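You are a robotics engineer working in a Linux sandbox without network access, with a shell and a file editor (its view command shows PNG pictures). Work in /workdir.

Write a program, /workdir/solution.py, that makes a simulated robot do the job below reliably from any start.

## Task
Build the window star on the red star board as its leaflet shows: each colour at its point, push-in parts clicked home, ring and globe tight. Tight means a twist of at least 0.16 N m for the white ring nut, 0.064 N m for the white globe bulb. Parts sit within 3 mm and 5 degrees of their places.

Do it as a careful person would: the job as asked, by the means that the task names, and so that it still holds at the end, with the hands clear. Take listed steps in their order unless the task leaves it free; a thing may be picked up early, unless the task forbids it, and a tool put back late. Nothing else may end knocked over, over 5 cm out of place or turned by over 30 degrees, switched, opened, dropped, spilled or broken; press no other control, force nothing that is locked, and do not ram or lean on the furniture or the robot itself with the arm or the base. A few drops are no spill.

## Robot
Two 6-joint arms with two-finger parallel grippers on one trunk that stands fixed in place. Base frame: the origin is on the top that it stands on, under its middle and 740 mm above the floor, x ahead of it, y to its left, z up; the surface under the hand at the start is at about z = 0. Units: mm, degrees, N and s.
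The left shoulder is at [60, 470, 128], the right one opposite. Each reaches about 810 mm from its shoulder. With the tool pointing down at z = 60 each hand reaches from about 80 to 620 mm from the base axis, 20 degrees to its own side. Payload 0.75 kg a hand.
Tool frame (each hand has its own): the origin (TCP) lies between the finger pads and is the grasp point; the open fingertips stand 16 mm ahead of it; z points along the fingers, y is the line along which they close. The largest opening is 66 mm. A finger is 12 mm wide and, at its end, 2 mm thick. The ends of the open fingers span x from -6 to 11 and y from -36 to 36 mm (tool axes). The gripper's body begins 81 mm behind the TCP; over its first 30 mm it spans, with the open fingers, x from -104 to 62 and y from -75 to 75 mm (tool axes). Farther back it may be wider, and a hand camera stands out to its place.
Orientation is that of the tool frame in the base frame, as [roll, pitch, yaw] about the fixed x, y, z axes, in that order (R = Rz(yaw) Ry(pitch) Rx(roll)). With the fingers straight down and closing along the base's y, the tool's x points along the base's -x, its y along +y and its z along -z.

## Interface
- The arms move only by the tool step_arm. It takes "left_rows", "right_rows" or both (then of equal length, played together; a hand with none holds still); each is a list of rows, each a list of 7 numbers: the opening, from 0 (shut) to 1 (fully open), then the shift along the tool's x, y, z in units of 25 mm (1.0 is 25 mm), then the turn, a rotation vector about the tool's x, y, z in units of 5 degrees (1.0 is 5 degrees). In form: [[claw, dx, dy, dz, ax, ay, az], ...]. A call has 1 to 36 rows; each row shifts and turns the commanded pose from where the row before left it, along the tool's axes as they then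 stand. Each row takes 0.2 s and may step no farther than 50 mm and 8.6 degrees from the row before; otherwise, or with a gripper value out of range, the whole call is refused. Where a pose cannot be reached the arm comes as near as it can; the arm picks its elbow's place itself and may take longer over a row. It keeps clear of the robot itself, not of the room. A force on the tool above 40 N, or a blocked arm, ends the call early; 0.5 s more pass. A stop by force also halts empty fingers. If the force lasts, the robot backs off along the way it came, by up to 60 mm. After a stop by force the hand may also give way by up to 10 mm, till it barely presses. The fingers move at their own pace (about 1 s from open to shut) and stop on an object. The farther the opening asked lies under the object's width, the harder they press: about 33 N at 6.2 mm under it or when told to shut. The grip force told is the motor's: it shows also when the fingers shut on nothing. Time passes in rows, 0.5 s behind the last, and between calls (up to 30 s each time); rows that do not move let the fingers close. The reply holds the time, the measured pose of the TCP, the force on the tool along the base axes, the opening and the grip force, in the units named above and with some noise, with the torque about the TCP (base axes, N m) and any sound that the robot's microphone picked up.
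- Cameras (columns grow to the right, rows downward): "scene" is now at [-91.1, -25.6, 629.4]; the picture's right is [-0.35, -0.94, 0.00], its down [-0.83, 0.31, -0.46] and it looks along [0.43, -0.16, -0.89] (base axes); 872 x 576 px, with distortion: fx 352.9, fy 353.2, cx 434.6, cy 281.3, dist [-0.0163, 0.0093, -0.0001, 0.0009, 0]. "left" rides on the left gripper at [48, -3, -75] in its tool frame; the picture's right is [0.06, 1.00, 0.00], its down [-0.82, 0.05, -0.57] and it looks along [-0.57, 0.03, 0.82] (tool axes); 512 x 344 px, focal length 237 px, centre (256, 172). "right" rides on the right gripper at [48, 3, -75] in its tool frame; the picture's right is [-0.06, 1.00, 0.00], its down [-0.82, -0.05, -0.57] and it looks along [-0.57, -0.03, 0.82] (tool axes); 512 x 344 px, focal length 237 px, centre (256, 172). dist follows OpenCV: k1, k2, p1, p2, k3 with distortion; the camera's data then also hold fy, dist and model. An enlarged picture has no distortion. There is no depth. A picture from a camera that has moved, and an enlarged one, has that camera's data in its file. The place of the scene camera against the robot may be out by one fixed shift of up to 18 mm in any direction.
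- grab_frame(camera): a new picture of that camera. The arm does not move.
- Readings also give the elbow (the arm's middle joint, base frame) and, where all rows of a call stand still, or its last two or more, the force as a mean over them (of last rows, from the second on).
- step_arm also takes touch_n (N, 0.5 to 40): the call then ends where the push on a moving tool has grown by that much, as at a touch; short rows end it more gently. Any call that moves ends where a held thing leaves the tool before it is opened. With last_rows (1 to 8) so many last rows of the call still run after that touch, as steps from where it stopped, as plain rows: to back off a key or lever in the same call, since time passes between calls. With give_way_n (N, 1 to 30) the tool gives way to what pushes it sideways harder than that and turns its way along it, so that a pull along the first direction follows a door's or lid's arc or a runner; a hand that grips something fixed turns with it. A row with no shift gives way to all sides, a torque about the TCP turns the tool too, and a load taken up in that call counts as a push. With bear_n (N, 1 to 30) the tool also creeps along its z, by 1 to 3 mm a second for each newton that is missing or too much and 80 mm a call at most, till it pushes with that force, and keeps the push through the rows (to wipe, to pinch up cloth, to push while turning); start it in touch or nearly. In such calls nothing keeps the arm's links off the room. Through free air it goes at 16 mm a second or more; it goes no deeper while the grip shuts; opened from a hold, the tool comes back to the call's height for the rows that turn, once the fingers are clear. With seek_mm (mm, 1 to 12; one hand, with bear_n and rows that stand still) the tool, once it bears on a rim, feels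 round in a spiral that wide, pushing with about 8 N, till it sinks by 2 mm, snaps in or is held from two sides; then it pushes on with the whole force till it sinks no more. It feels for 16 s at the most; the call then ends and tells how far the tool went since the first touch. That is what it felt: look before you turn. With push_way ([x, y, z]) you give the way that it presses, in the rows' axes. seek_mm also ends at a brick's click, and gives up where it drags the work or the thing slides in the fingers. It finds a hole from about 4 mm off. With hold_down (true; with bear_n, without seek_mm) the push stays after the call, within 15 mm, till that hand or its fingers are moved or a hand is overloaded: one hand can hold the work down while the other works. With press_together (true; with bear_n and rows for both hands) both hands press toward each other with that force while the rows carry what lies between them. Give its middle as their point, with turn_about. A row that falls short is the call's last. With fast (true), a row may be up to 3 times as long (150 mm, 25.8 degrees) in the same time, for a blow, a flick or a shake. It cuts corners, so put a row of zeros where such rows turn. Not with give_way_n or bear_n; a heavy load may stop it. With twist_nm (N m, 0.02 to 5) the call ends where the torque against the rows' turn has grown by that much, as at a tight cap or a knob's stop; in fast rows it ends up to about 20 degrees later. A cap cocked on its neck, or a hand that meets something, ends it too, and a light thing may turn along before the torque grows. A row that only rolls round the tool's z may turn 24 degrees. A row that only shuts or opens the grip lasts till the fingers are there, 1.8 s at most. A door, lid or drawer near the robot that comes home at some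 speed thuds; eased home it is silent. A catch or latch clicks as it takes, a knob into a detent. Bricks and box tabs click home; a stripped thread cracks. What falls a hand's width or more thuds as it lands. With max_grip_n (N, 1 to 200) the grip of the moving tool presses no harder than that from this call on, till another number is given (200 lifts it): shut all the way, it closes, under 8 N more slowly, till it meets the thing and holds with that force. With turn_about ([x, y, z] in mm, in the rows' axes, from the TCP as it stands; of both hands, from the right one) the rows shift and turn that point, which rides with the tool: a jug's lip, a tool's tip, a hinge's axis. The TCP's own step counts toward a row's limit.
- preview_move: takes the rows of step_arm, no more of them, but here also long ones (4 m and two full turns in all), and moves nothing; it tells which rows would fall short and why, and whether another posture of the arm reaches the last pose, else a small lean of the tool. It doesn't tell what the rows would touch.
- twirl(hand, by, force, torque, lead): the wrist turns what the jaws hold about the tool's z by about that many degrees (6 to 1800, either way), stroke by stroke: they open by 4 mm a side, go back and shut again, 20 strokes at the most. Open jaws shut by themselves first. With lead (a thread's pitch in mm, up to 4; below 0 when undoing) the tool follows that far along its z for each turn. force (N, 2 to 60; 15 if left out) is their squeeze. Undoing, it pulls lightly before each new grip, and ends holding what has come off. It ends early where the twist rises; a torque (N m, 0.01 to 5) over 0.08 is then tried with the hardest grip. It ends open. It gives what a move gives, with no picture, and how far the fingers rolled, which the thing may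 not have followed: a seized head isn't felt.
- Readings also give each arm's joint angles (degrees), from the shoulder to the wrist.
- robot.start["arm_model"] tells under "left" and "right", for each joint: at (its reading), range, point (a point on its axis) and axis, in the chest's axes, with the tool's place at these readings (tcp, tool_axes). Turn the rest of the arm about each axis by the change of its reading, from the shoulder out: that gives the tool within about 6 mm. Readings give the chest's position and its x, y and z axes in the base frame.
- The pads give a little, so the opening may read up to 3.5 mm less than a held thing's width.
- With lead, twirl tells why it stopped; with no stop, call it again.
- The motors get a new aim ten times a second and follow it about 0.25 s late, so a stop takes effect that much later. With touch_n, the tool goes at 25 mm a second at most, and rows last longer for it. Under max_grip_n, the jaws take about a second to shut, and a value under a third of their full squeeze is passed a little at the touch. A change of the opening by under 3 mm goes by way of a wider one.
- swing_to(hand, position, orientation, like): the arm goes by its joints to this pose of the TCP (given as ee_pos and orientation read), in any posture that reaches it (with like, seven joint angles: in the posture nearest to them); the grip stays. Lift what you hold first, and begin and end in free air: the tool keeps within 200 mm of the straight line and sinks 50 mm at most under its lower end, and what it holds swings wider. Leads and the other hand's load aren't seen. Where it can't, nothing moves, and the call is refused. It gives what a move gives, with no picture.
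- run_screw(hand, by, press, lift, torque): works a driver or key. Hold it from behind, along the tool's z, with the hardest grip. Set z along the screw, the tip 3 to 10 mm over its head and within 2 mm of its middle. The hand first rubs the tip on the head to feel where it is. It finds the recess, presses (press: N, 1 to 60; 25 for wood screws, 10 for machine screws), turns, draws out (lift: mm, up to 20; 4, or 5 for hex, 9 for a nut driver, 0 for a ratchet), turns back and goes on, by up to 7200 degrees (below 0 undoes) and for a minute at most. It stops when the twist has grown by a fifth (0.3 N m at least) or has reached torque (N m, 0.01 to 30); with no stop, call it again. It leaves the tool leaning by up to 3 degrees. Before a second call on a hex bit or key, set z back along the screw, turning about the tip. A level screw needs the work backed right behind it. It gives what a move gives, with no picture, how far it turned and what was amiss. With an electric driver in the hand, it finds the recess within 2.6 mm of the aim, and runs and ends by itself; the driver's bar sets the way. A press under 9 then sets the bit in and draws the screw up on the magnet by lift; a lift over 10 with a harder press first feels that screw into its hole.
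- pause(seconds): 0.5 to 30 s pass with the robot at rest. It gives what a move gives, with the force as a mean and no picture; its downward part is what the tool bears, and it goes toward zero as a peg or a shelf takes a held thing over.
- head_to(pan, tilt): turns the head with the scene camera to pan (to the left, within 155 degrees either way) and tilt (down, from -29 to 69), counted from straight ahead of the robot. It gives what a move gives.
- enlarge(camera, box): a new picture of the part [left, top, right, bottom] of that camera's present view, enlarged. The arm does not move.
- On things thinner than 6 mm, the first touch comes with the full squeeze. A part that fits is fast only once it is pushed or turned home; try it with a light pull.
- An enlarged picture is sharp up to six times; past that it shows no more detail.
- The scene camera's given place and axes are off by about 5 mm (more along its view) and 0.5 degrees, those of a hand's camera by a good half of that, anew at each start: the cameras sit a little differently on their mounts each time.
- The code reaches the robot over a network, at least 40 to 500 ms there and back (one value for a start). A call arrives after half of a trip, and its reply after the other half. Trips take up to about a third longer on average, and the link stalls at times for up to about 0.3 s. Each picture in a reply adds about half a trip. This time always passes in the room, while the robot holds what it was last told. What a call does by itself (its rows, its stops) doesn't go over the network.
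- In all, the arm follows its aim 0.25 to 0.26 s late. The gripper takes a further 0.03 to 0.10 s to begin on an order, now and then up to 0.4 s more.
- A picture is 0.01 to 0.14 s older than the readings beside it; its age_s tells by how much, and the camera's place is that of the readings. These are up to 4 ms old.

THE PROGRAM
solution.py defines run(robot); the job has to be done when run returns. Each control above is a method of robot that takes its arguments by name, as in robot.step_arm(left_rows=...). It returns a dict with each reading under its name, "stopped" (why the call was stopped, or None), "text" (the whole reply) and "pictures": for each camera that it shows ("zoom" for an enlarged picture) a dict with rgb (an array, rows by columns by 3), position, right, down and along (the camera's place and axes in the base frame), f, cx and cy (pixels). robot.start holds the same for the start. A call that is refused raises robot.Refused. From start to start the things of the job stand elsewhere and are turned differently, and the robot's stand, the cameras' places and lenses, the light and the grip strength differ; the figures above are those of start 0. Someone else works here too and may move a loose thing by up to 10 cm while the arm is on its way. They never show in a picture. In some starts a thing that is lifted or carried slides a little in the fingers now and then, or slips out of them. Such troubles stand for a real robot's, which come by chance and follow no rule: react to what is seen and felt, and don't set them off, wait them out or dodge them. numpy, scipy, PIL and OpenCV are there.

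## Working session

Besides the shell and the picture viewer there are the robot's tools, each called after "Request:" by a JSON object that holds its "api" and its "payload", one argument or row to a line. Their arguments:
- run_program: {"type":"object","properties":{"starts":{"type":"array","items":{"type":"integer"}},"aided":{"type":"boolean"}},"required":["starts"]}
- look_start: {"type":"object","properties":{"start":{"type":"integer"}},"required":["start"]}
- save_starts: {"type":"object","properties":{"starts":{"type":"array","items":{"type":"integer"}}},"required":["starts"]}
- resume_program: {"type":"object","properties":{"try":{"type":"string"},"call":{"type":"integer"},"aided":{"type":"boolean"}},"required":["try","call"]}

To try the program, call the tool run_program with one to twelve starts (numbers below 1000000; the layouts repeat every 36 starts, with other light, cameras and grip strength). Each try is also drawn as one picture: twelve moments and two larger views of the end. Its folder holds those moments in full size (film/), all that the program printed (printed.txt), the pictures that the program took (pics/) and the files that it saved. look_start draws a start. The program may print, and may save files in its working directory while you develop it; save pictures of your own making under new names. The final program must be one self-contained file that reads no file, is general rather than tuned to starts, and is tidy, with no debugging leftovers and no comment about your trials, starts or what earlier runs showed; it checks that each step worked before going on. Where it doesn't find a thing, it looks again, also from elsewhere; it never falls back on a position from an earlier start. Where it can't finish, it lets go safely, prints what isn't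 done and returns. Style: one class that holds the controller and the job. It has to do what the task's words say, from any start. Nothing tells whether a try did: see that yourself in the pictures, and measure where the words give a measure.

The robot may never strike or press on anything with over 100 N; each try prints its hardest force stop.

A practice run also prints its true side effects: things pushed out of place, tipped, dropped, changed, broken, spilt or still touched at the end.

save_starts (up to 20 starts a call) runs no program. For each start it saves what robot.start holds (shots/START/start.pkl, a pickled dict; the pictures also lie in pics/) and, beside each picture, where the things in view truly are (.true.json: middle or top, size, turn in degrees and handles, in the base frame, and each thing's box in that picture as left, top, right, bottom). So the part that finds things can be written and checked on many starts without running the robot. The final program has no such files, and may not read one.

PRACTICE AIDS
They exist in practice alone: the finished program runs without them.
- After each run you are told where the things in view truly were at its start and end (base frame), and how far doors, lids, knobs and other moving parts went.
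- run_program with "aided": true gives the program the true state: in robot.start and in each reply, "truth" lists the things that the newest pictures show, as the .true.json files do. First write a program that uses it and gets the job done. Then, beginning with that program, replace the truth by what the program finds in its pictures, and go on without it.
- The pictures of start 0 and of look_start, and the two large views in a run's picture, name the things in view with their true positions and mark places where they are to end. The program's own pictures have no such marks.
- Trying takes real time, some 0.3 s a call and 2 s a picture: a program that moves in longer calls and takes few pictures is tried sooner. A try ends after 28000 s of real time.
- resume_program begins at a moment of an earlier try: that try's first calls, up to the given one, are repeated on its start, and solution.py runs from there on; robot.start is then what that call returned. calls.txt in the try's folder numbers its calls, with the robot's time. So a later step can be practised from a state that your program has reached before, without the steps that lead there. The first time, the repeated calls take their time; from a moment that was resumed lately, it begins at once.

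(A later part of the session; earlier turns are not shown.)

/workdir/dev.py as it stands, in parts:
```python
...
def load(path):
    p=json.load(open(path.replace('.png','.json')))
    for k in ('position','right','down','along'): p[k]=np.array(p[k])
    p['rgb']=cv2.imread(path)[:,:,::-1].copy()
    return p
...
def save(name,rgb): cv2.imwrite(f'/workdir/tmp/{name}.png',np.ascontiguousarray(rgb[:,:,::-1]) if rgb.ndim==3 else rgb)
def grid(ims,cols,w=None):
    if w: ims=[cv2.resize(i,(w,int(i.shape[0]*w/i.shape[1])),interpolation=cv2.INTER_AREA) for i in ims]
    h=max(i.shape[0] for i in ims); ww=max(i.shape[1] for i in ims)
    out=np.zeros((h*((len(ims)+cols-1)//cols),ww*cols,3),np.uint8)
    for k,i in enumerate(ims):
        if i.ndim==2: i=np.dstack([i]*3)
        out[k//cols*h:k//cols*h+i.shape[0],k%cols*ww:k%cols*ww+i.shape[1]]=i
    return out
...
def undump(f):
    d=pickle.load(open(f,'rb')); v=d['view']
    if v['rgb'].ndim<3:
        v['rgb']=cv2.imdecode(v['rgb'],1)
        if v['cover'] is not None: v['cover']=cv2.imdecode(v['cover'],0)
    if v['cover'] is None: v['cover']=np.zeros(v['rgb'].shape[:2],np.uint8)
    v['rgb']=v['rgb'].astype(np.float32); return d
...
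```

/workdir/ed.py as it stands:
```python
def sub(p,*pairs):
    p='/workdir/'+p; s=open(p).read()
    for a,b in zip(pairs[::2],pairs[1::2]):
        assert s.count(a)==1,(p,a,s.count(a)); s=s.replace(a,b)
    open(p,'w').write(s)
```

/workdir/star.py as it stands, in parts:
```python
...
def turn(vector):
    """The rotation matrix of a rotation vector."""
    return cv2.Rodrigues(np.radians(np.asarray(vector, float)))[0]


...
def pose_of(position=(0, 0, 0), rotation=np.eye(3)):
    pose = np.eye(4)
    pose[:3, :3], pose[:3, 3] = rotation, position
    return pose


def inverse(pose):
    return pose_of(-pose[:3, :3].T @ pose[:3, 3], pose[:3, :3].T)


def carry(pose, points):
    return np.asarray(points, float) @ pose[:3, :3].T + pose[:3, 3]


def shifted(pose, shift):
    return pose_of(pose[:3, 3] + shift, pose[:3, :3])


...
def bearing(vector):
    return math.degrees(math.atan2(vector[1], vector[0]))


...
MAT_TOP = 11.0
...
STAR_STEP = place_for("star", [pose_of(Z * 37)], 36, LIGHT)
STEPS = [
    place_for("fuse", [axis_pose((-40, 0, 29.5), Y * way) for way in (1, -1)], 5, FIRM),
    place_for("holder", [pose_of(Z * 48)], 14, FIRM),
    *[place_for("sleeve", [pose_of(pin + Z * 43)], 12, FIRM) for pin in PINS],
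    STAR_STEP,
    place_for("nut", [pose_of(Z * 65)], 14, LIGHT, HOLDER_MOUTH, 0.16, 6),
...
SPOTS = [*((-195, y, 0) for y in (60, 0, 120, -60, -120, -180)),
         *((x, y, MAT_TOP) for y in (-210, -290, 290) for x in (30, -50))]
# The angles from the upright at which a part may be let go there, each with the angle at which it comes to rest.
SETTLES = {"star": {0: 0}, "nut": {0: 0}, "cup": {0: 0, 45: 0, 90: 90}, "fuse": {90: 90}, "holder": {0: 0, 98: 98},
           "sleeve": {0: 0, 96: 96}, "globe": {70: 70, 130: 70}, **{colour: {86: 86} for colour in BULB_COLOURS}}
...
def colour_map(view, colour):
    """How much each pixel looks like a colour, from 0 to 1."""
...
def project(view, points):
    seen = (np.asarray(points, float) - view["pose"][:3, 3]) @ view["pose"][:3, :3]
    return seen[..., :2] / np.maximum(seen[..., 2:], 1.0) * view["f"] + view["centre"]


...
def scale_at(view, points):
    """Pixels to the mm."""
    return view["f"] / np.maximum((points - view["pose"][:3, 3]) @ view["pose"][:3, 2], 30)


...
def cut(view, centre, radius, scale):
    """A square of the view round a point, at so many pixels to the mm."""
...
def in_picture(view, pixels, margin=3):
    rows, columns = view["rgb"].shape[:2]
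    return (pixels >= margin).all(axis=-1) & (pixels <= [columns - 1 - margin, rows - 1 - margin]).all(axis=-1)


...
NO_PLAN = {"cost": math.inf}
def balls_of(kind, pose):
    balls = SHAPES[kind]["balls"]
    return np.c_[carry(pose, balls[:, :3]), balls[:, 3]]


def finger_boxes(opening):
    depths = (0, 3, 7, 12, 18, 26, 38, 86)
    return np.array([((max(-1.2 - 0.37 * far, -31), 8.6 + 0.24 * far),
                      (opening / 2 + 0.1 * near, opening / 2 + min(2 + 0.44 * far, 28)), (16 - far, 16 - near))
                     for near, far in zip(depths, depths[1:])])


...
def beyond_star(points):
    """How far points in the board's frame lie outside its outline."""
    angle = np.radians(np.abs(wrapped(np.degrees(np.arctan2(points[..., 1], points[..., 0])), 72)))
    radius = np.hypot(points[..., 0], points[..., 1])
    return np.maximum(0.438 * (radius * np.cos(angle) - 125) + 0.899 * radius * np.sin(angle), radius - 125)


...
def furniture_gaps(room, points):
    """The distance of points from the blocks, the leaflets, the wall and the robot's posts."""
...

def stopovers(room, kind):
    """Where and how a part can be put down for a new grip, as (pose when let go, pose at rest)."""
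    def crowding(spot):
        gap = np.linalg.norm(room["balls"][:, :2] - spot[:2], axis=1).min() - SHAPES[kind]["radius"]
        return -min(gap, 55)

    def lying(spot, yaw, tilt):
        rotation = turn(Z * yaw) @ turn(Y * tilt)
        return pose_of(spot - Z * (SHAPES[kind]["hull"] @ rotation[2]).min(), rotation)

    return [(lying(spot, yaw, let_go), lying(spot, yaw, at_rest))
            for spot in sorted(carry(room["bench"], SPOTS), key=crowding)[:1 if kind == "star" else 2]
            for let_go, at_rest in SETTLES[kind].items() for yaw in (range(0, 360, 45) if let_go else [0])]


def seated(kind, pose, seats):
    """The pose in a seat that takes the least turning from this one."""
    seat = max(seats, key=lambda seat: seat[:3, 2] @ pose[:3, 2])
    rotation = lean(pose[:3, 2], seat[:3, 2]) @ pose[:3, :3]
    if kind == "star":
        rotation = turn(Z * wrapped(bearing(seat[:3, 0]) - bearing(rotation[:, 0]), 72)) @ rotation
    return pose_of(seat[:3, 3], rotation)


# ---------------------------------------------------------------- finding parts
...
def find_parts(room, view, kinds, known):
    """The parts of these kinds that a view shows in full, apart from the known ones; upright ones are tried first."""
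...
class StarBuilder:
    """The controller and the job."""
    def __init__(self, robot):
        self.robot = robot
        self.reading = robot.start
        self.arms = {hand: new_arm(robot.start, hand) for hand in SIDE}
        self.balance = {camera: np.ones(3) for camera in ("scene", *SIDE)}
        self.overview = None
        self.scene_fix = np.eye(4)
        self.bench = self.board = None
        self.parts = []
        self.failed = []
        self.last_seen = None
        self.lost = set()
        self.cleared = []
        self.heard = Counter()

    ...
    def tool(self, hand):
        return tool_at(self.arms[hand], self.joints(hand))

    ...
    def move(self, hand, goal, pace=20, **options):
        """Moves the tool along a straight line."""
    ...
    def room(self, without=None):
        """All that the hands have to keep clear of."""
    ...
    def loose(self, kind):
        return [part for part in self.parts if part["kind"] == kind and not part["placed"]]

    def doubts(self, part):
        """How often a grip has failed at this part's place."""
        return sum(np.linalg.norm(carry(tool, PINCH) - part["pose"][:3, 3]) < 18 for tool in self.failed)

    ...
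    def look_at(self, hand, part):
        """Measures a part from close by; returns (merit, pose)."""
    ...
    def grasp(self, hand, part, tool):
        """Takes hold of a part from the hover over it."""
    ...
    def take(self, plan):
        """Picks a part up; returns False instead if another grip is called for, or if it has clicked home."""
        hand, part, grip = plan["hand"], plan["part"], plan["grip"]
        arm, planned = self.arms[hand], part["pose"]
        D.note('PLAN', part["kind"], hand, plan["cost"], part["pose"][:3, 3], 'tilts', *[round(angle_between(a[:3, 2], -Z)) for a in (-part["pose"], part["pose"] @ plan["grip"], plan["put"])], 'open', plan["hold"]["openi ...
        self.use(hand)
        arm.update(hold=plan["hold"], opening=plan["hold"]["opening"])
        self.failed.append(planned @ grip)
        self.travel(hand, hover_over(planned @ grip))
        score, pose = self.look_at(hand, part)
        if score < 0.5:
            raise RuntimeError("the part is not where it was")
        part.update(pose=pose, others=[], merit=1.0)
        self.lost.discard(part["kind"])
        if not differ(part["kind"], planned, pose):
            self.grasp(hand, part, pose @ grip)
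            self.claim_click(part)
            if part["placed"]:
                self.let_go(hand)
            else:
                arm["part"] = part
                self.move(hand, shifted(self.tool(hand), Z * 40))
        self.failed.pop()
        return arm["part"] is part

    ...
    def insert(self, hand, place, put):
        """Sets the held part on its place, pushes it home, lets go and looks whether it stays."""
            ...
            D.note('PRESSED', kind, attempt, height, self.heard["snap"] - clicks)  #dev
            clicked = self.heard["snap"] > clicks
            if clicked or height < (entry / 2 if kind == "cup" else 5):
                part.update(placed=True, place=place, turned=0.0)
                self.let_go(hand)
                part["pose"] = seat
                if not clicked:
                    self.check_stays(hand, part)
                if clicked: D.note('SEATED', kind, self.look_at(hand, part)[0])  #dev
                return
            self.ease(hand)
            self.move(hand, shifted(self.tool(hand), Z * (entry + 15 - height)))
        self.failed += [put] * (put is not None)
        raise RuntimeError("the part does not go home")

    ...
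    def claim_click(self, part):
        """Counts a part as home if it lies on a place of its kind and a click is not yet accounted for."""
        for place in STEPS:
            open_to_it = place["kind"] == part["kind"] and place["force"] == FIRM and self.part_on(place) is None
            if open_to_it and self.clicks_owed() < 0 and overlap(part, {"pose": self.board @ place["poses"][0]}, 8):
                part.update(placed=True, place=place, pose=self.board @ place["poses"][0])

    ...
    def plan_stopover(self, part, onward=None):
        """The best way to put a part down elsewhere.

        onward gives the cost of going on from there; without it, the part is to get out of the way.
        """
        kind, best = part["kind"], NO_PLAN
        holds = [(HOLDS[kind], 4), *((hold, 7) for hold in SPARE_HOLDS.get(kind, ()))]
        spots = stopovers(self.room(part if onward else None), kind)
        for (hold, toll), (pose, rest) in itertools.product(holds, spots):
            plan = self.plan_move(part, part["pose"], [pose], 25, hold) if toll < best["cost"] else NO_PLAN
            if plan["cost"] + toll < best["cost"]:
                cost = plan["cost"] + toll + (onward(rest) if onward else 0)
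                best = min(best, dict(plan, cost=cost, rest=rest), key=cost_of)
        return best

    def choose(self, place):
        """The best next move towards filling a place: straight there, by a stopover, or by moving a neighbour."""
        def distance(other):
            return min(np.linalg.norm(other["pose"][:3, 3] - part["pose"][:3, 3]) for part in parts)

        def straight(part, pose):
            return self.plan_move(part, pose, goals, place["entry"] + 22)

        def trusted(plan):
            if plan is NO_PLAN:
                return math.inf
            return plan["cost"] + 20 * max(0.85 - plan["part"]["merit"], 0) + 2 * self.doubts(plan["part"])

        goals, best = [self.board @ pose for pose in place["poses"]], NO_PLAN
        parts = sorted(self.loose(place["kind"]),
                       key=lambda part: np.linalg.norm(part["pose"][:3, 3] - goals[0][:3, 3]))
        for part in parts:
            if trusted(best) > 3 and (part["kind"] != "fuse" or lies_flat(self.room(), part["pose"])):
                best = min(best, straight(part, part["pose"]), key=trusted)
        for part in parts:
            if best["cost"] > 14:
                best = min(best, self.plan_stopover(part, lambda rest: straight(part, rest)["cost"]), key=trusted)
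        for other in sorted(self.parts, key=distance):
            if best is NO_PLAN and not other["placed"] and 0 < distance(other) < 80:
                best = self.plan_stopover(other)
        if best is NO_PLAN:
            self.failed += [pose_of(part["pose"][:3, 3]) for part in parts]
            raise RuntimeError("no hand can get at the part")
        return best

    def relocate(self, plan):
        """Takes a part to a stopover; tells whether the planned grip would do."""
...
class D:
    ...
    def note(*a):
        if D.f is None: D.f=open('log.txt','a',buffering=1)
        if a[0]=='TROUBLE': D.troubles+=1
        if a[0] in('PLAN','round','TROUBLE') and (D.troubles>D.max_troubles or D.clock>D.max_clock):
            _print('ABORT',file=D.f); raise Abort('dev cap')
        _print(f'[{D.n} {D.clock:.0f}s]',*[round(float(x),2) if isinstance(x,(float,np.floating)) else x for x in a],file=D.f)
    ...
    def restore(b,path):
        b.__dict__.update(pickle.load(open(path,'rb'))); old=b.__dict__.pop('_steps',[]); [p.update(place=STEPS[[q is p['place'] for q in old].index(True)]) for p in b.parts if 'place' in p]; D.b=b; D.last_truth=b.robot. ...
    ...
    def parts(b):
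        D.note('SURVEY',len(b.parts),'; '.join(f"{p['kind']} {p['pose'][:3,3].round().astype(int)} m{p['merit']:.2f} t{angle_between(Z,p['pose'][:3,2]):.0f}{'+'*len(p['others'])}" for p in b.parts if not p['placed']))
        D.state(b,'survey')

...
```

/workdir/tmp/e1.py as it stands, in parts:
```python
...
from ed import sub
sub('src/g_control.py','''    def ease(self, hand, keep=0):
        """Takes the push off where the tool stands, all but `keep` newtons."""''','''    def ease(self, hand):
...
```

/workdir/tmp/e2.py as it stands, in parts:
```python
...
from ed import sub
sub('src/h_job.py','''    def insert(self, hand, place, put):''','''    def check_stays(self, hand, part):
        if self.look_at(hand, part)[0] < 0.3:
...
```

View /workdir/runs/038_start139/film.png

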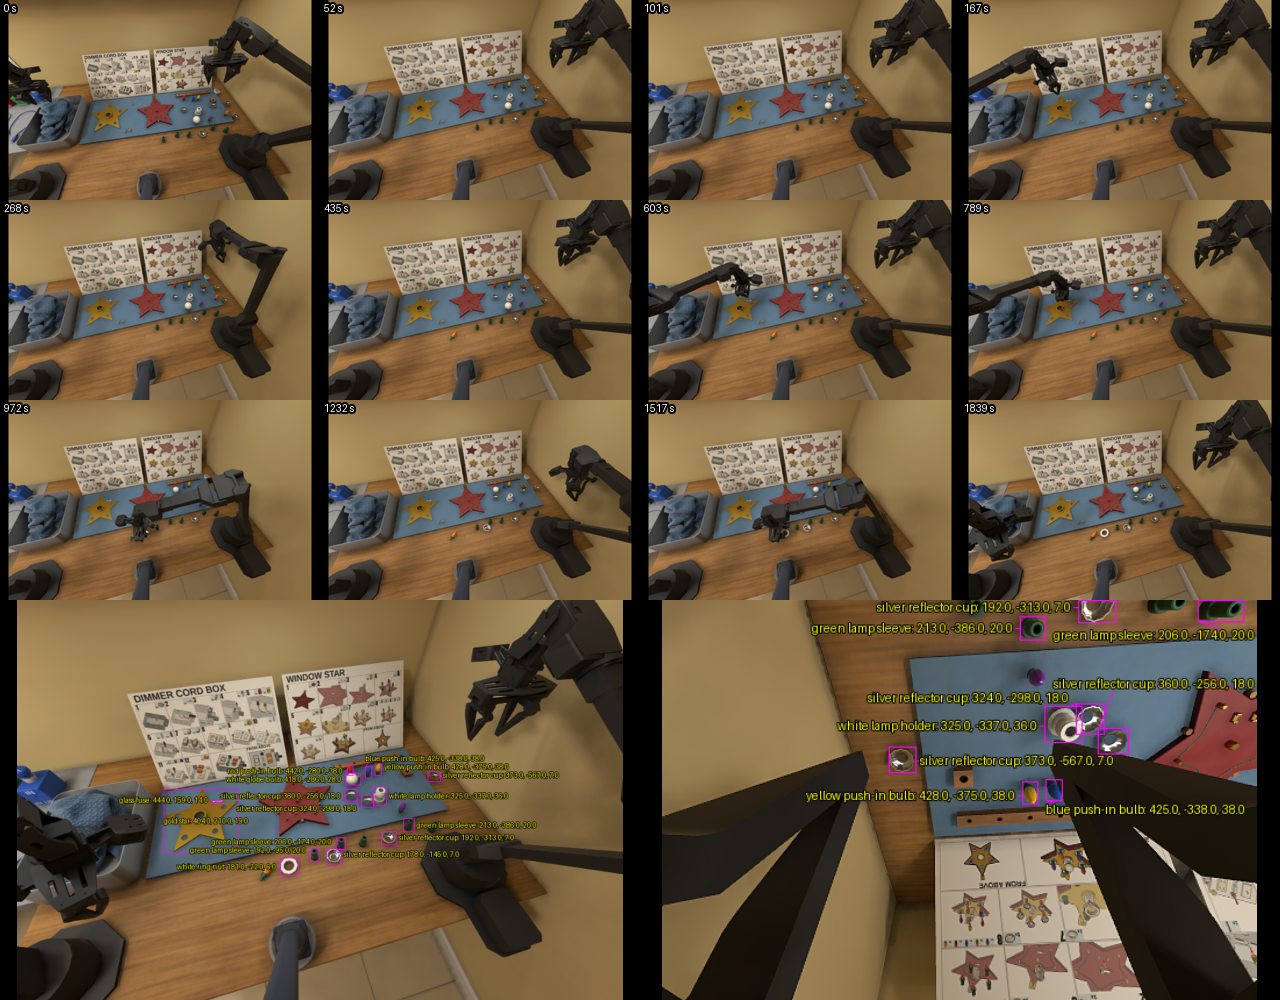

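```bash
cd /workdir; cat dev.py | head -70; ls runs/038_start139/v*look_fuse* ; exp/lg.sh 038_start139 34 70 "STATE|SURVEY|fingers \[|sight|push" 170; exp/lg.sh 038_start139 314 415 "STATE|SURVEY|fingers \[|sight|push|PRINT|follow" 170;  grep SURVEY runs/038_start139/log.txt | sed -E 's/.*\[([0-9]+) ([0-9]+)s\] SURVEY.*(star [^;]*).*/\1 \2 \3/' | head -4; sed -n 1,60p src/c_kit.py
```

```text
import json, pickle, numpy as np, cv2, glob, os
from scipy.spatial.transform import Rotation as Rot
np.set_printoptions(precision=2, suppress=True, linewidth=170)
def load(path):
    p=json.load(open(path.replace('.png','.json')))
    for k in ('position','right','down','along'): p[k]=np.array(p[k])
    p['rgb']=cv2.imread(path)[:,:,::-1].copy()
    return p
def camR(p): return np.array([p['right'],p['down'],p['along']]).T
def onplane(p,uv,z):
    uv=np.atleast_2d(uv).astype(float)
    d=np.c_[(uv[:,0]-p['cx'])/p['f'],(uv[:,1]-p['cy'])/p.get('fy',p['f']),np.ones(len(uv))]@camR(p).T
    return p['position']+d*((z-p['position'][2])/d[:,2])[:,None]
def proj(p,X):
    c=(np.atleast_2d(X)-p['position'])@camR(p)
    return np.c_[c[:,0]/c[:,2]*p['f']+p['cx'],c[:,1]/c[:,2]*p.get('fy',p['f'])+p['cy']]
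def save(name,rgb): cv2.imwrite(f'/workdir/tmp/{name}.png',np.ascontiguousarray(rgb[:,:,::-1]) if rgb.ndim==3 else rgb)
def grid(ims,cols,w=None):
    if w: ims=[cv2.resize(i,(w,int(i.shape[0]*w/i.shape[1])),interpolation=cv2.INTER_AREA) for i in ims]
    h=max(i.shape[0] for i in ims); ww=max(i.shape[1] for i in ims)
    out=np.zeros((h*((len(ims)+cols-1)//cols),ww*cols,3),np.uint8)
    for k,i in enumerate(ims):
        if i.ndim==2: i=np.dstack([i]*3)
        out[k//cols*h:k//cols*h+i.shape[0],k%cols*ww:k%cols*ww+i.shape[1]]=i
    return out
def overlay(view,items,zoom=1,box=None):
    import star as S
    im=np.clip(view['rgb'],0,255).astype(np.uint8); o=np.zeros(2)
    if box is not None:
        c=np.round(S.project(view,box[0])).astype(int); h=int(box[1]*view['f']/np.linalg.norm(view['pose'][:3,3]-box[0]))
        im=cv2.copyMakeBorder(im,2000,2000,2000,2000,0)[c[1]-h+2000:c[1]+h+2000,c[0]-h+2000:c[0]+h+2000]; o=c-h; zoom=box[2]/(2*h)
        if im.shape[0]!=2*h or im.shape[1]!=2*h: return np.zeros((box[2],box[2],3),np.uint8)
    im=cv2.resize(im,None,fx=zoom,fy=zoom,interpolation=cv2.INTER_CUBIC)
    for it in items:
        sh,pose=it[:2]; col=it[2] if len(it)>2 else (255,0,255)
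        P,T,N,C=S.outline(sh,S.carry(S.inverse(pose),view['pose'][:3,3])); P=S.carry(pose,P)
        if view.get('cover') is not None and len(P): k=S.sample(view['cover'],S.project(view,P))==0; P=P[k]; C=C[k]
        for uv,c in zip((S.project(view,P)-o+.5)*zoom-.5,C):
            if abs(uv).max()<5000: cv2.circle(im,tuple(int(v*16) for v in uv),14,(0,255,255) if c=='inner' else col,-1,cv2.LINE_AA,4)
    return im
def kindof(name):
    w=name.split()
    return {'globe':'globe','push-in':w[0]}.get(w[1],w[-1])
def calls(run):
    out=[]
    with open(f'/workdir/runs/{run}/calls.pkl','rb') as f:
        while True:
            try: out.append(pickle.load(f))
            except EOFError: return out
def plot(series,w=420,h=300,lim=None,line=False,title=''):
    im=np.full((h,w,3),255,np.uint8); A=np.concatenate(series)
    lo,hi=(A.min(0),A.max(0)) if lim is None else map(np.array,lim)
    f=lambda p:((np.array(p)-lo)/(hi-lo)*[w-20,-(h-20)]+[10,h-10]).astype(int)
    cv2.line(im,tuple(f([lo[0],0])),tuple(f([hi[0],0])),(200,200,200)); cv2.line(im,tuple(f([0,lo[1]])),tuple(f([0,hi[1]])),(200,200,200))
    for k,s in enumerate(series):
        c=[(220,0,0),(0,0,220),(0,150,0),(200,120,0),(150,0,150),(0,150,150)][k%6]
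        if line: cv2.polylines(im,[f(s).astype(np.int32)],False,c,1,cv2.LINE_AA)
        for p in f(s): cv2.circle(im,tuple(p),1,c,-1)
    cv2.putText(im,f'{title} x {lo[0]:.1f}..{hi[0]:.1f} y {lo[1]:.1f}..{hi[1]:.1f}',(5,14),0,.45,(0,0,0),1,cv2.LINE_AA); cv2.rectangle(im,(0,0),(w-1,h-1),(0,0,0))
    return im
def ortho(view,c,half,z,res=2,step=20):
    import star as S
    hx,hy=(half,half) if np.isscalar(half) else half
    xs=c[0]+hx-(np.arange(int(2*hx*res))+.5)/res; ys=c[1]+hy-(np.arange(int(2*hy*res))+.5)/res
    P=np.stack(np.broadcast_arrays(xs[:,None],ys[None],z),-1)
    im=np.clip(255*(S.sample(view['rgb'],S.project(view,P))/220)**.7,0,255).astype(np.uint8)
    for x in range(-1000,1000,step):
        for y in range(-1000,1000,step):
            cv2.circle(im,(int((hy-y)*res),int((hx-x)*res)),2 if x%100==0 and y%100==0 else 1,(255,0,255) if x and y else (0,255,255),-1)
    return im
runs/038_start139/v0023_look_fuse.pkl
runs/038_start139/v0036_look_fuse.pkl
runs/038_start139/v0059_look_fuse.pkl
runs/038_start139/v0209_look_fuse.pkl
runs/038_start139/v0316_look_fuse.pkl
runs/038_start139/v0346_look_fuse.pkl
runs/038_start139/v0374_look_fuse.pkl
runs/038_start139/v0404_look_fuse.pkl
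runs/038_start139/v0607_look_fuse.pkl
runs/038_start139/v0638_look_fuse.pkl
[34 52s] follow [-0.03 -0.15 0.45 0.02 -0.18 0.03] 0.97 0.69
[34 52s] PLAN fuse left 12.93 [453.52 170.34 14.21] tilts 90 0 0 open 22 rest [186.98 -12.99 3.2 ] merit 0.88 0
[36 71s] look fuse [-1.5 -0.61 -0.47 0.06 -0.01 1.08] 0.79 
[40 77s] lower [ 0.05 0.71 -5.73] 0.16
[41 78s] lower [ 0.35 0.6 -4.63] 4.05
[41 78s] HELD UP [ 0.35 0.6 -4.63] 4.05
[44 82s] grip 0.0 [ 0.86 0. 6.85 -0.08 0.14 0.23] 
[44 82s] PRINT glass fuse: the fingers did not close on the part.
[44 82s] TROUBLE fuse the fingers did not close on the part 
[57 90s] follow [ 0.09 -0.16 0.29 0.01 -0.2 0.02] 0.96 0.57
[57 90s] PLAN fuse left 13.11 [453.53 170.23 14.21] tilts 90 0 0 open 22 rest [186.98 -12.99 3.2 ] merit 0.88 0
[59 114s] look fuse [-1.93 -0.28 0.01 0.02 -0. 0.86] 0.85 
[63 120s] lower [-0.91 0.87 -4.54] -0.59
[64 121s] lower [-1.07 0.35 -4.04] 0.27
[65 122s] lower [-1.04 0.11 -3.89] 1.99
[66 124s] lower [-0.89 0.05 -4.03] 5.48
[69 128s] grip 0.0 [-1.7 -0. 6.78 -1.54 -0.82 0.04] 
[69 128s] PRINT glass fuse: the fingers did not close on the part.
[69 128s] TROUBLE fuse the fingers did not close on the part 
[314 596s] round fuse [482.97 104.53 25. ] [(np.float64(0.86), array([456.16, 168.84, 14.21]), '')]
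[314 596s] PLAN fuse left 17.75 [456.16 168.84 14.21] tilts 90 0 0 open 22 rest [186.98 -12.99 3.2 ] merit 0.86 0
[316 603s] look fuse [-1.45 -0.1 -1.63 0.06 -0.01 0.28] 0.85 
[320 608s] lower [ 0.07 -0.67 -5.7 ] 4.81
[320 608s] HELD UP [ 0.07 -0.67 -5.7 ] 4.81
[322 612s] > step_arm {'stopped': 'stopped in row 1 (left hand): the held thing left the tool; the commanded pose is now the measured one', 'stopped in row 1 (left hand)'
[323 612s] grip 0.0 [ 0.9 -3. 8.69 0.58 0.24 -0.02] 
[323 612s] TROUBLE fuse the fingers did not close on the part 
[342 648s] round fuse [456.16 168.84 25. ] []
[344 656s] round fuse [482.97 104.53 25. ] [(np.float64(1.0), array([452.8 , 170.03, 14.2 ]), '')]
[344 656s] PLAN fuse left 14.95 [452.8 170.03 14.2 ] tilts 90 0 0 open 22 rest [186.98 -12.99 3.2 ] merit 1.0 0
[346 667s] look fuse [-1. -0.2 -0.41 -0.07 0.01 1.72] 0.82 
[349 672s] lower [-1.4 -0.89 -4.52] 2.11
[350 672s] lower [-1.41 -0.92 -4.5 ] 5.33
[350 672s] HELD UP [-1.41 -0.92 -4.5 ] 5.33
[353 676s] grip 0.0 [ 0.61 -0. 6.9 -0.48 -0.11 0.82] 
[353 676s] TROUBLE fuse the fingers did not close on the part 
[372 708s] round fuse [452.8 170.03 25. ] [(np.float64(1.0), array([452.72, 169.8 , 14.21]), '')]
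[372 708s] PLAN fuse left 16.3 [452.72 169.8 14.21] tilts 90 20 20 open 22 rest None merit 1.0 0
[374 717s] look fuse [ 0.33 -0.35 -0.42 0. 0. 2.15] 0.78 
[378 722s] lower [-0.2 -0.56 -6.07] 5.06
[378 722s] HELD UP [-0.2 -0.56 -6.07] 5.06
[380 725s] > step_arm {'stopped': 'stopped in row 1 (left hand): the held thing left the tool; the commanded pose is now the measured one', 'stopped in row 1 (left hand)'
[381 726s] grip 0.0 [-2.52 0. 7.86 0.19 -0.43 -0.53] 
[381 726s] TROUBLE fuse the fingers did not close on the part 
[400 764s] round fuse [452.72 169.8 25. ] []
[402 772s] round fuse [482.97 104.53 25. ] [(np.float64(1.08), array([456.66, 168.43, 14.2 ]), '')]
[402 772s] PLAN fuse left 19.02 [456.66 168.43 14.2 ] tilts 90 0 0 open 22 rest [186.98 -12.99 3.2 ] merit 1.08 0
[404 780s] look fuse [-1.12 -0.33 -0.7 0.1 -0.02 -0.34] 0.8 
[407 784s] lower [ 0.1 -1.49 -4.94] 3.02
[408 785s] lower [-0.09 -1.44 -4.93] 4.45
[408 785s] HELD UP [-0.09 -1.44 -4.93] 4.45
[411 790s] grip 0.0 [ 0.78 -2.99 7.27 0.73 0.09 -0.05] 
[411 790s] TROUBLE fuse the fingers did not close on the part 
13 5 star [405 221  11] m1.17 t0
33 52 star [405 221  11] m1.15 t0
56 90 star [405 221  11] m1.15 t0
85 135 star [405 221  11] m1.17 t0
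# ---------------------------------------------------------------- the kit
# The board's frame has its origin on the table under the centre pin and its x towards the hanger.

MAT_TOP = 11.0
BOARD_TOP = 23.0
RACK_TOP = 23.5
STAR_TOP = 40.0
MAT = box_corners(430, -450, -135.5, 161)
PINS = [heading(72 * k) * 72 for k in range(5)]
BOARD = drawing(border(star_corners(125, 62), BOARD_TOP, "board", 4))
BOARD_AND_MAT = drawing(border(star_corners(125, 62), BOARD_TOP, "board", 4) + border(MAT, MAT_TOP, "mat", 12))
TILTS = (0, 180, *(way * tilt for tilt in (15, 25, 35, 45, 55, 62, 70, 90, 110, 125, 135, 145, 155, 165)
                   for way in (1, -1)))
TOP_TILTS = tuple(tilt for tilt in TILTS if abs(tilt) <= 110)
BULB_COLOURS = ("yellow", "red", "blue", "orange", "purple")


def arc(radius, height, first, last, count):
    return [(radius * math.cos(a), height + radius * math.sin(a)) for a in np.radians(np.linspace(first, last, count))]


def gold_star():
    """Its origin lies in the middle of its underside."""
    edges = border(star_corners(118, 58), 3, "gold", 4) + ring(Z * 16, 15, "any", 24, -1)
    for pin in PINS:
        edges += ring(pin + Z * 3, 9, "any", 12, -1)
    plate = [(*(point * share - Z * 1.5), 2.5) for point, *_ in border(star_corners(115, 56), 3, "gold", 12, 0)
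             for share in ([1, 1, 1], [0.6, 0.6, 1])]
    collar = [(*(heading(30 * k) * 15 + Z * 10), 6.5) for k in range(12)]
    return {**drawing(edges), "balls": np.array(plate + collar), "hull": np.array(star_corners(60, 50)),
            "low": 0.0, "high": 16.0, "radius": 118.0}


SHAPES = {
    "star": gold_star(),
    "sleeve": lathe([(5.2, 0), (11, 0), (11, 14), (8, 14), (8, 38.7), (6.7, 40), (5.2, 40), (4.1, 38.9), (4.1, 26),
                     (0, 26), (0, 13), (4.1, 13), (4.1, 1.1)], [(40, "green")], 20),
    "holder": lathe([(7.9, 0), (18.9, 0), (18.9, 14), (13.9, 14), (13.9, 48.5), (12.5, 50), (7.9, 50), (6.7, 48.8),
                     (6.7, 31), (0, 31), (0, 15), (6.7, 15), (6.7, 1.2)], [(50, "white")], 25),
    "nut": lathe([(14.4, 0), (22, 0), (22, 12), (14.4, 12)], [(12, "white")], 6),
    "globe": lathe([(0, 0), (3.3, 0), (5.9, 3), (5.9, 17), (7.4, 20), *arc(20.1, 40.1, -60, 90, 21)],
                   [(20.5, "any"), (60, "white")], 30, [(5.9, height) for height in (5.8, 8.6, 11.4, 14.2, 16.9)]),
    "cup": lathe([(8.7, 0), (16, 0), (18.4, 3.5), (18.4, 14), (17, 14), (17, 4), (8.7, 1.2)], [(14, "any")], 7),
    "fuse": lathe([(0, 0), (3.2, 0), (3.2, 6), (2.9, 6), (2.9, 26), (3.2, 26), (3.2, 32), (0, 32)],
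                  [(32, "glass")], 16),
    **{colour: lathe([(0, 0), (2.4, 0), (3.4, 1), (3.4, 12), (7.3, 12), (7.3, 22), (6.9, 22), (8.5, 26), (9.4, 30),
                      (9.5, 34), (8.8, 39), (7.3, 44), (5.0, 49), (2.2, 54), (0, 54)],
                     [(22.5, "green"), (54, colour)], 27)
       for colour in BULB_COLOURS},
}


def holding(width, opening, height, rise=0, pinch=PINCH, blind=(0, 0), tilts=TILTS, roll=0):
    """How a part is held: its width between the fingers, their opening before that, the height on the
    part where they pinch and its rise for a grip from the side, the point on the tool that pinches, and
    how near to the part's axis the camera should not look, with the cost of doing so."""
    def grip(tilt, spin):
        rotation = turn(Z * spin) @ turn(Y * -tilt) @ DOWN @ turn(Z * roll)
        sideways = math.sin(math.radians(min(abs(tilt), 90))) ** 2
        return pose_of(Z * (height + rise * sideways) - rotation @ pinch, rotation)
```

```bash
cd /workdir; sed -n 70,140p dev.py; python - <<'EOF'
from dev import *
import pickle
ims=[]
for n in (36,59,374,638):
    d=pickle.load(open(f'runs/038_start139/v{n:04d}_look_fuse.pkl','rb')); ims.append(cv2.imdecode(d['view']['rgb'],1))
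for n in (88,344):
    d=pickle.load(open(f'runs/038_start139/v{n:04d}_round_fuse.pkl','rb')); ims.append(cv2.imdecode(d['view']['rgb'],1))
save('a',grid(ims,3))
EOF
```

```text
    return im
def dumps(run,pat='*',half=36,px=400,cols=4,name='a',maxn=20):
    import star as S
    ims=[]
    for f in sorted(sum([glob.glob(f'/workdir/runs/{run}/v{p}.pkl') for p in pat.split()],[]))[:maxn]:
        d=undump(f); k=f[:-4].split('_')[-1]; d['view']['rgb']=255*(d['view']['rgb']/230)**.7
        im=overlay(d['view'],[(d.get('shape') or S.SHAPES[k],d['pose'])],box=(d['pose'][:3,3],half if k!='star' else 130,px)); im=cv2.resize(im,(px,px))
        cv2.putText(im,f.split('start')[-1][:-4],(3,14),0,.5,(255,255,0),1,cv2.LINE_AA); ims.append(im)
    save(name,grid(ims,cols))
def undump(f):
    d=pickle.load(open(f,'rb')); v=d['view']
    if v['rgb'].ndim<3:
        v['rgb']=cv2.imdecode(v['rgb'],1)
        if v['cover'] is not None: v['cover']=cv2.imdecode(v['cover'],0)
    if v['cover'] is None: v['cover']=np.zeros(v['rgb'].shape[:2],np.uint8)
    v['rgb']=v['rgb'].astype(np.float32); return d
def survey(s):
    d=pickle.load(open(f'/workdir/data/s{s}.pkl','rb'))
    for v in d['views']: v['rgb']=cv2.imdecode(v['rgb'],1).astype(np.float32); v['cover']=np.zeros(v['rgb'].shape[:2],np.uint8)
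    for t in d['truth']: t['kind']=kindof(t['name']); t['p']=(d['board']@np.r_[np.array(t['centre'])-[373.3,-84.7,0],1])[:3]
    return d
def bestview(d,p):
    import star as S
    return min(d['views'][1:],key=lambda v:(np.abs(S.project(v,p)-[436,288])/[436,288]).max())
def multi(specs,half=40,px=300,cols=5,name='a',prior=False):
    import star as S
    ims=[]
    for spec in specs.split():
        run,pat=spec.split(':'); run=run.replace('.','_start')
        for f in sorted(glob.glob(f'/workdir/runs/{run}/v{pat}*.pkl')):
            d=undump(f); k=f[:-4].split('_')[-1]; d['view']['rgb']=255*(d['view']['rgb']/230)**.7
            if k=='tile': continue
            sh=d.get('shape') or S.SHAPES[k]
            im=overlay(d['view'],[(sh,d['pose'])]+([(sh,d['prior'],(0,255,0))] if prior and 'prior' in d else []),box=(d['pose'][:3,3],half if k!='star' else 130,px)); im=cv2.resize(im,(px,px))
            cv2.putText(im,f.split('start')[-1][:-4],(3,14),0,.5,(255,255,0),1,cv2.LINE_AA); ims.append(im)
    save(name,grid(ims,cols))
def around(run,p,half=50,px=330,lo=0,hi=9999,maxn=4,minscale=1.2,skip=1):
    ims=[]; p=np.array(p,float)
    for f in sorted(glob.glob(f'/workdir/runs/{run}/pics/*.png'),key=lambda f:int(os.path.basename(f).split('_')[0])):
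        n=int(os.path.basename(f).split('_')[0])
        if not lo<=n<=hi: continue
        q=load(f); uv=proj(q,p)[0]; d=(p-q['position'])@q['along']; s=q['f']/d; H,W=q['rgb'].shape[:2]
        if d>0 and s>minscale and 20<uv[0]<W-20 and 20<uv[1]<H-20:
            k=px/(2*half*s); im=cv2.warpAffine(q['rgb'],np.array([[k,0,px/2-k*uv[0]],[0,k,px/2-k*uv[1]]]),(px,px),flags=cv2.INTER_CUBIC)
            im=np.clip(255*(im/230)**.7,0,255).astype(np.uint8); cv2.putText(im,f'{run[-2:]} {n}',(3,14),0,.5,(255,255,0),1); ims.append(im)
            if len(ims)>=maxn*skip: break
    return ims[::skip]
```

View /workdir/tmp/a.png

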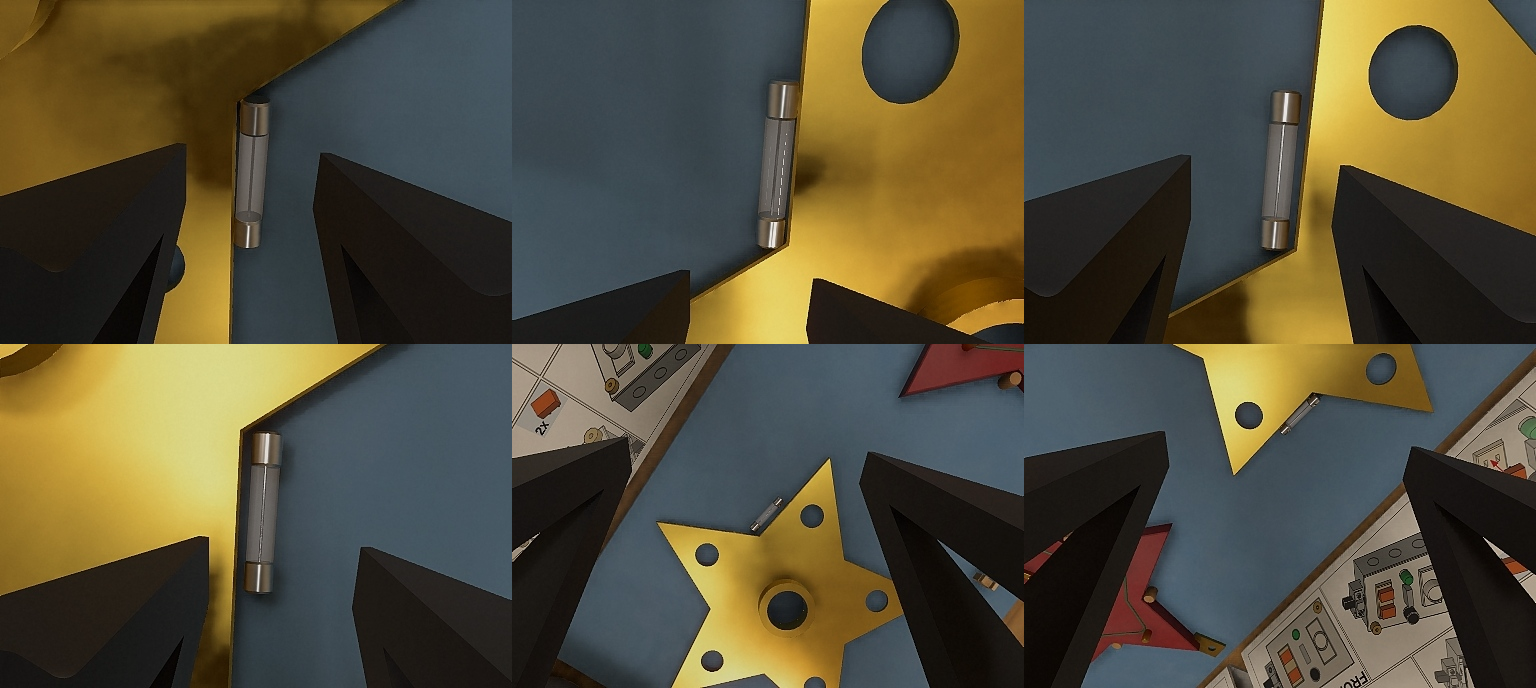

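```bash
cd /workdir; cat > tmp/e3.py <<'EOF'
import sys; sys.path.insert(0,'/workdir')
from ed import sub
sub('src/h_job.py','''                if clicked: D.note('SEATED', kind, self.look_at(hand, part)[0])  #dev
''','',
'''            self.grasp(hand, part, pose @ grip)
            self.claim_click(part)
''','''            self.misses += 1
            self.grasp(hand, part, pose @ grip)
            self.claim_click(part)
''',
'''                self.move(hand, shifted(self.tool(hand), Z * 40))
''','''                self.move(hand, shifted(self.tool(hand), Z * 40))
            self.misses = 0
''',
'''        spots = stopovers(self.room(part if onward else None), kind)
''','''        spots = stopovers(self.room(part if onward or kind == "star" else None), kind)
''',
'''    def choose(self, place):
        """The best next move towards filling a place: straight there, by a stopover, or by moving a neighbour."""
        def distance(other):
            return min(np.linalg.norm(other["pose"][:3, 3] - part["pose"][:3, 3]) for part in parts)

''','''    def plan_clearing(self, parts, reach):
        """The way to move the nearest loose thing within reach away from these parts."""
        def gap(other):
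            return min(gap_between(part, other) for part in parts)

        neighbours = [other for other in self.parts if not other["placed"] and gap(other) < reach
                      and all(other is not part for part in parts)]
        plans = map(self.plan_stopover, sorted(neighbours, key=gap))
        return next((plan for plan in plans if plan is not NO_PLAN), NO_PLAN)

    def choose(self, place):
        """The best next move towards filling a place: straight there, by a stopover, or by moving a neighbour."""
''',
'''        for other in sorted(self.parts, key=distance):
            if best is NO_PLAN and not other["placed"] and 0 < distance(other) < 80:
                best = self.plan_stopover(other)
''','''        if best is NO_PLAN:
            best = self.plan_clearing(parts, 55)
        elif self.misses > 1:
            clearing = self.plan_clearing([best["part"]], 15)
            best = best if clearing is NO_PLAN else clearing
''')
sub('src/g_control.py','''        self.failed = []
''','''        self.failed = []
        self.misses = 0
''')
sub('src/f_plan.py','''def finger_boxes(opening):''','''def gap_between(part, other):
    first, second = (balls_of(thing["kind"], thing["pose"]) for thing in (part, other))
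    return (np.linalg.norm(first[:, None, :3] - second[:, :3], axis=2) - first[:, 3:] - second[:, 3]).min()


def finger_boxes(opening):''',
'''def stopovers(room, kind):''','''def star_stopover(room):
    """The pose on the left of the mat in which the gold star leaves most room round it."""
    def gap(pose):
        rim = balls_of("star", pose)[:, :3]
        return min(beyond_star(carry(inverse(pose), room["balls"][:, :3])).min() / 2, furniture_gaps(room, rim).min(),
                   beyond_star(carry(inverse(room["bench"]), rim)).min())

    grid = itertools.product(range(-30, 61, 15), range(235, 341, 15), range(0, 72, 12))
    return max((room["bench"] @ pose_of((x, y, MAT_TOP), turn(Z * yaw)) for x, y, yaw in grid), key=gap)


def stopovers(room, kind):''',
'''    return [(lying(spot, yaw, let_go), lying(spot, yaw, at_rest))
            for spot in sorted(carry(room["bench"], SPOTS), key=crowding)[:1 if kind == "star" else 2]
''','''    if kind == "star":
        return [(star_stopover(room),) * 2]
    return [(lying(spot, yaw, let_go), lying(spot, yaw, at_rest))
            for spot in sorted(carry(room["bench"], SPOTS), key=crowding)[:2]
''')
sub('src/c_kit.py','''SETTLES = {"star": {0: 0}, "nut": {0: 0}, "cup"''','''SETTLES = {"nut": {0: 0}, "cup"''')
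EOF
python tmp/e3.py; ./mk.sh; cat > exp/t9.py <<'EOF'
import sys,time; sys.path.insert(0,'/workdir')
from star import *
import star as S
b=StarBuilder.__new__(StarBuilder)
class R: start={}
b.robot=R; D.restore(b,'/workdir/runs/038_start139/state85.pkl'); b.misses=2
print([(p['kind'],round(p['merit'],2),b.doubts(p)) for p in b.parts if p['kind'] in('fuse','star')])
t=time.time(); p=b.choose(STEPS[0]); print(time.time()-t,p['part']['kind'],p['hand'],p['cost'],p['part']['pose'][:3,3],bearing(p['part']['pose'][:3,0]),p['rest'][:3,3],bearing(p['rest'][:3,0]))
print(gap_between(b.loose('fuse')[0],p['part']),gap_between(b.loose('fuse')[0],dict(kind='star',pose=p['rest'])))
p['part']['pose']=p['rest']; b.misses=0
for pl in (STEPS[0],STAR_STEP):
    q=b.choose(pl); print(q['part']['kind'],q['hand'],q['cost'],q['rest'] is None)
EOF
cd tmp; python ../exp/t9.py
```

```text
[('star', np.float64(1.17), np.int64(0))]Traceback (most recent call last):
  File "/workdir/tmp/../exp/t9.py", line 8, in <module>
    t=time.time(); p=b.choose(STEPS[0]); print(time.time()-t,p['part']['kind'],p['hand'],p['cost'],p['part']['pose'][:3,3],bearing(p['part']['pose'][:3,0]),p['rest'][:3,3],bearing(p['rest'][:3,0]))
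                     ~~~~~~~~^^^^^^^^^^
  File "/workdir/star.py", line 2176, in choose
    best = self.plan_clearing(parts, 55)
  File "/workdir/star.py", line 2151, in plan_clearing
    neighbours = [other for other in self.parts if not other["placed"] and gap(other) < reach
                                                                           ~~~^^^^^^^
  File "/workdir/star.py", line 2149, in gap
    return min(gap_between(part, other) for part in parts)
ValueError: min() iterable argument is empty
```

```bash
cd /workdir; cat > exp/t10.py <<'EOF'
import sys,time; sys.path.insert(0,'/workdir')
from dev import *
from star import *
b=StarBuilder.__new__(StarBuilder)
class R: start={}
b.robot=R; D.restore(b,'/workdir/runs/038_start139/state85.pkl')
P=np.array([453,170,14.]); ims=[]
for f in sorted(glob.glob('/workdir/runs/038_start139/v*_tile.pkl')+glob.glob('/workdir/runs/038_start139/v*_round*.pkl')):
    v=undump(f)['view']
    if not in_picture(v,project(v,P),20) or scale_at(v,P)<1 or 'tile' in f and v['f']<1200: continue
    D.seen.clear(); seen=find_parts(b.room(),v,['fuse'],[p for p in b.parts])
    near=[(round(float(s[3]['merit']),2)) for s in D.seen if np.linalg.norm(s[2]-P)<25]
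    print(f[-20:],round(scale_at(v,P),1),len(D.seen),near)
    if len(ims)<24:
        c=cut(v,P,40,min(scale_at(v,P),2.5)); ims+= [cv2.resize(np.clip(c['rgb'],0,255).astype(np.uint8),(200,200)),cv2.resize((colour_map(c,'glass')*255).astype(np.uint8),(200,200))]
    if int(f.split('/v')[-1][:4])>420: break
save('a',grid(ims,8))
EOF
cd tmp; python ../exp/t10.py
```

```text
rt139/v0013_tile.pkl 2.1 28 []
rt139/v0033_tile.pkl 2.0 28 [0.82, 0.42]
rt139/v0054_tile.pkl 2.1 28 [0.86, 0.13]
rt139/v0056_tile.pkl 2.0 16 [0.8, 0.13]
rt139/v0079_tile.pkl 2.1 26 [0.7, 0.04]
rt139/v0081_tile.pkl 2.0 14 [0.73, 0.03]
v0088_round_fuse.pkl 1.3 28 [0.67, 0.38]
v0090_round_fuse.pkl 1.6 28 [0.8, 0.08]
v0092_round_fuse.pkl 1.2 28 [0.32, 0.32]
v0094_round_fuse.pkl 1.4 28 [0.62, 0.23]
rt139/v0142_tile.pkl 2.1 22 [0.71, 0.15]
rt139/v0144_tile.pkl 2.0 12 [0.72, 0.03]
rt139/v0197_tile.pkl 2.1 26 [0.72, 0.2]
rt139/v0199_tile.pkl 2.0 14 [0.7, 0.05]
rt139/v0219_tile.pkl 2.0 28 [0.67, 0.18]
rt139/v0221_tile.pkl 1.9 12 [0.68, 0.1]
rt139/v0275_tile.pkl 2.0 28 [0.71, 0.17]
rt139/v0277_tile.pkl 1.9 12 [0.67, 0.05]
v0310_round_fuse.pkl 1.4 28 [0.22, 0.09]
v0314_round_fuse.pkl 1.6 28 [0.76, 0.76]
rt139/v0333_tile.pkl 2.1 26 [0.86, 0.13]
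rt139/v0335_tile.pkl 2.0 14 [0.81, 0.14]
v0342_round_fuse.pkl 1.3 28 [0.9, 0.39]
v0344_round_fuse.pkl 1.6 28 [0.87, 0.19]
rt139/v0363_tile.pkl 2.0 26 [0.92, 0.05]
rt139/v0365_tile.pkl 2.0 10 [0.97, 0.97]
v0372_round_fuse.pkl 1.3 28 [0.93, 0.43]
rt139/v0391_tile.pkl 2.1 28 [0.53, 0.0]
rt139/v0393_tile.pkl 2.0 18 [0.5, 0.5]
v0400_round_fuse.pkl 1.3 28 [0.68, 0.32]
v0402_round_fuse.pkl 1.6 28 [0.98]
rt139/v0421_tile.pkl 2.1 26 [0.81, 0.06]
```

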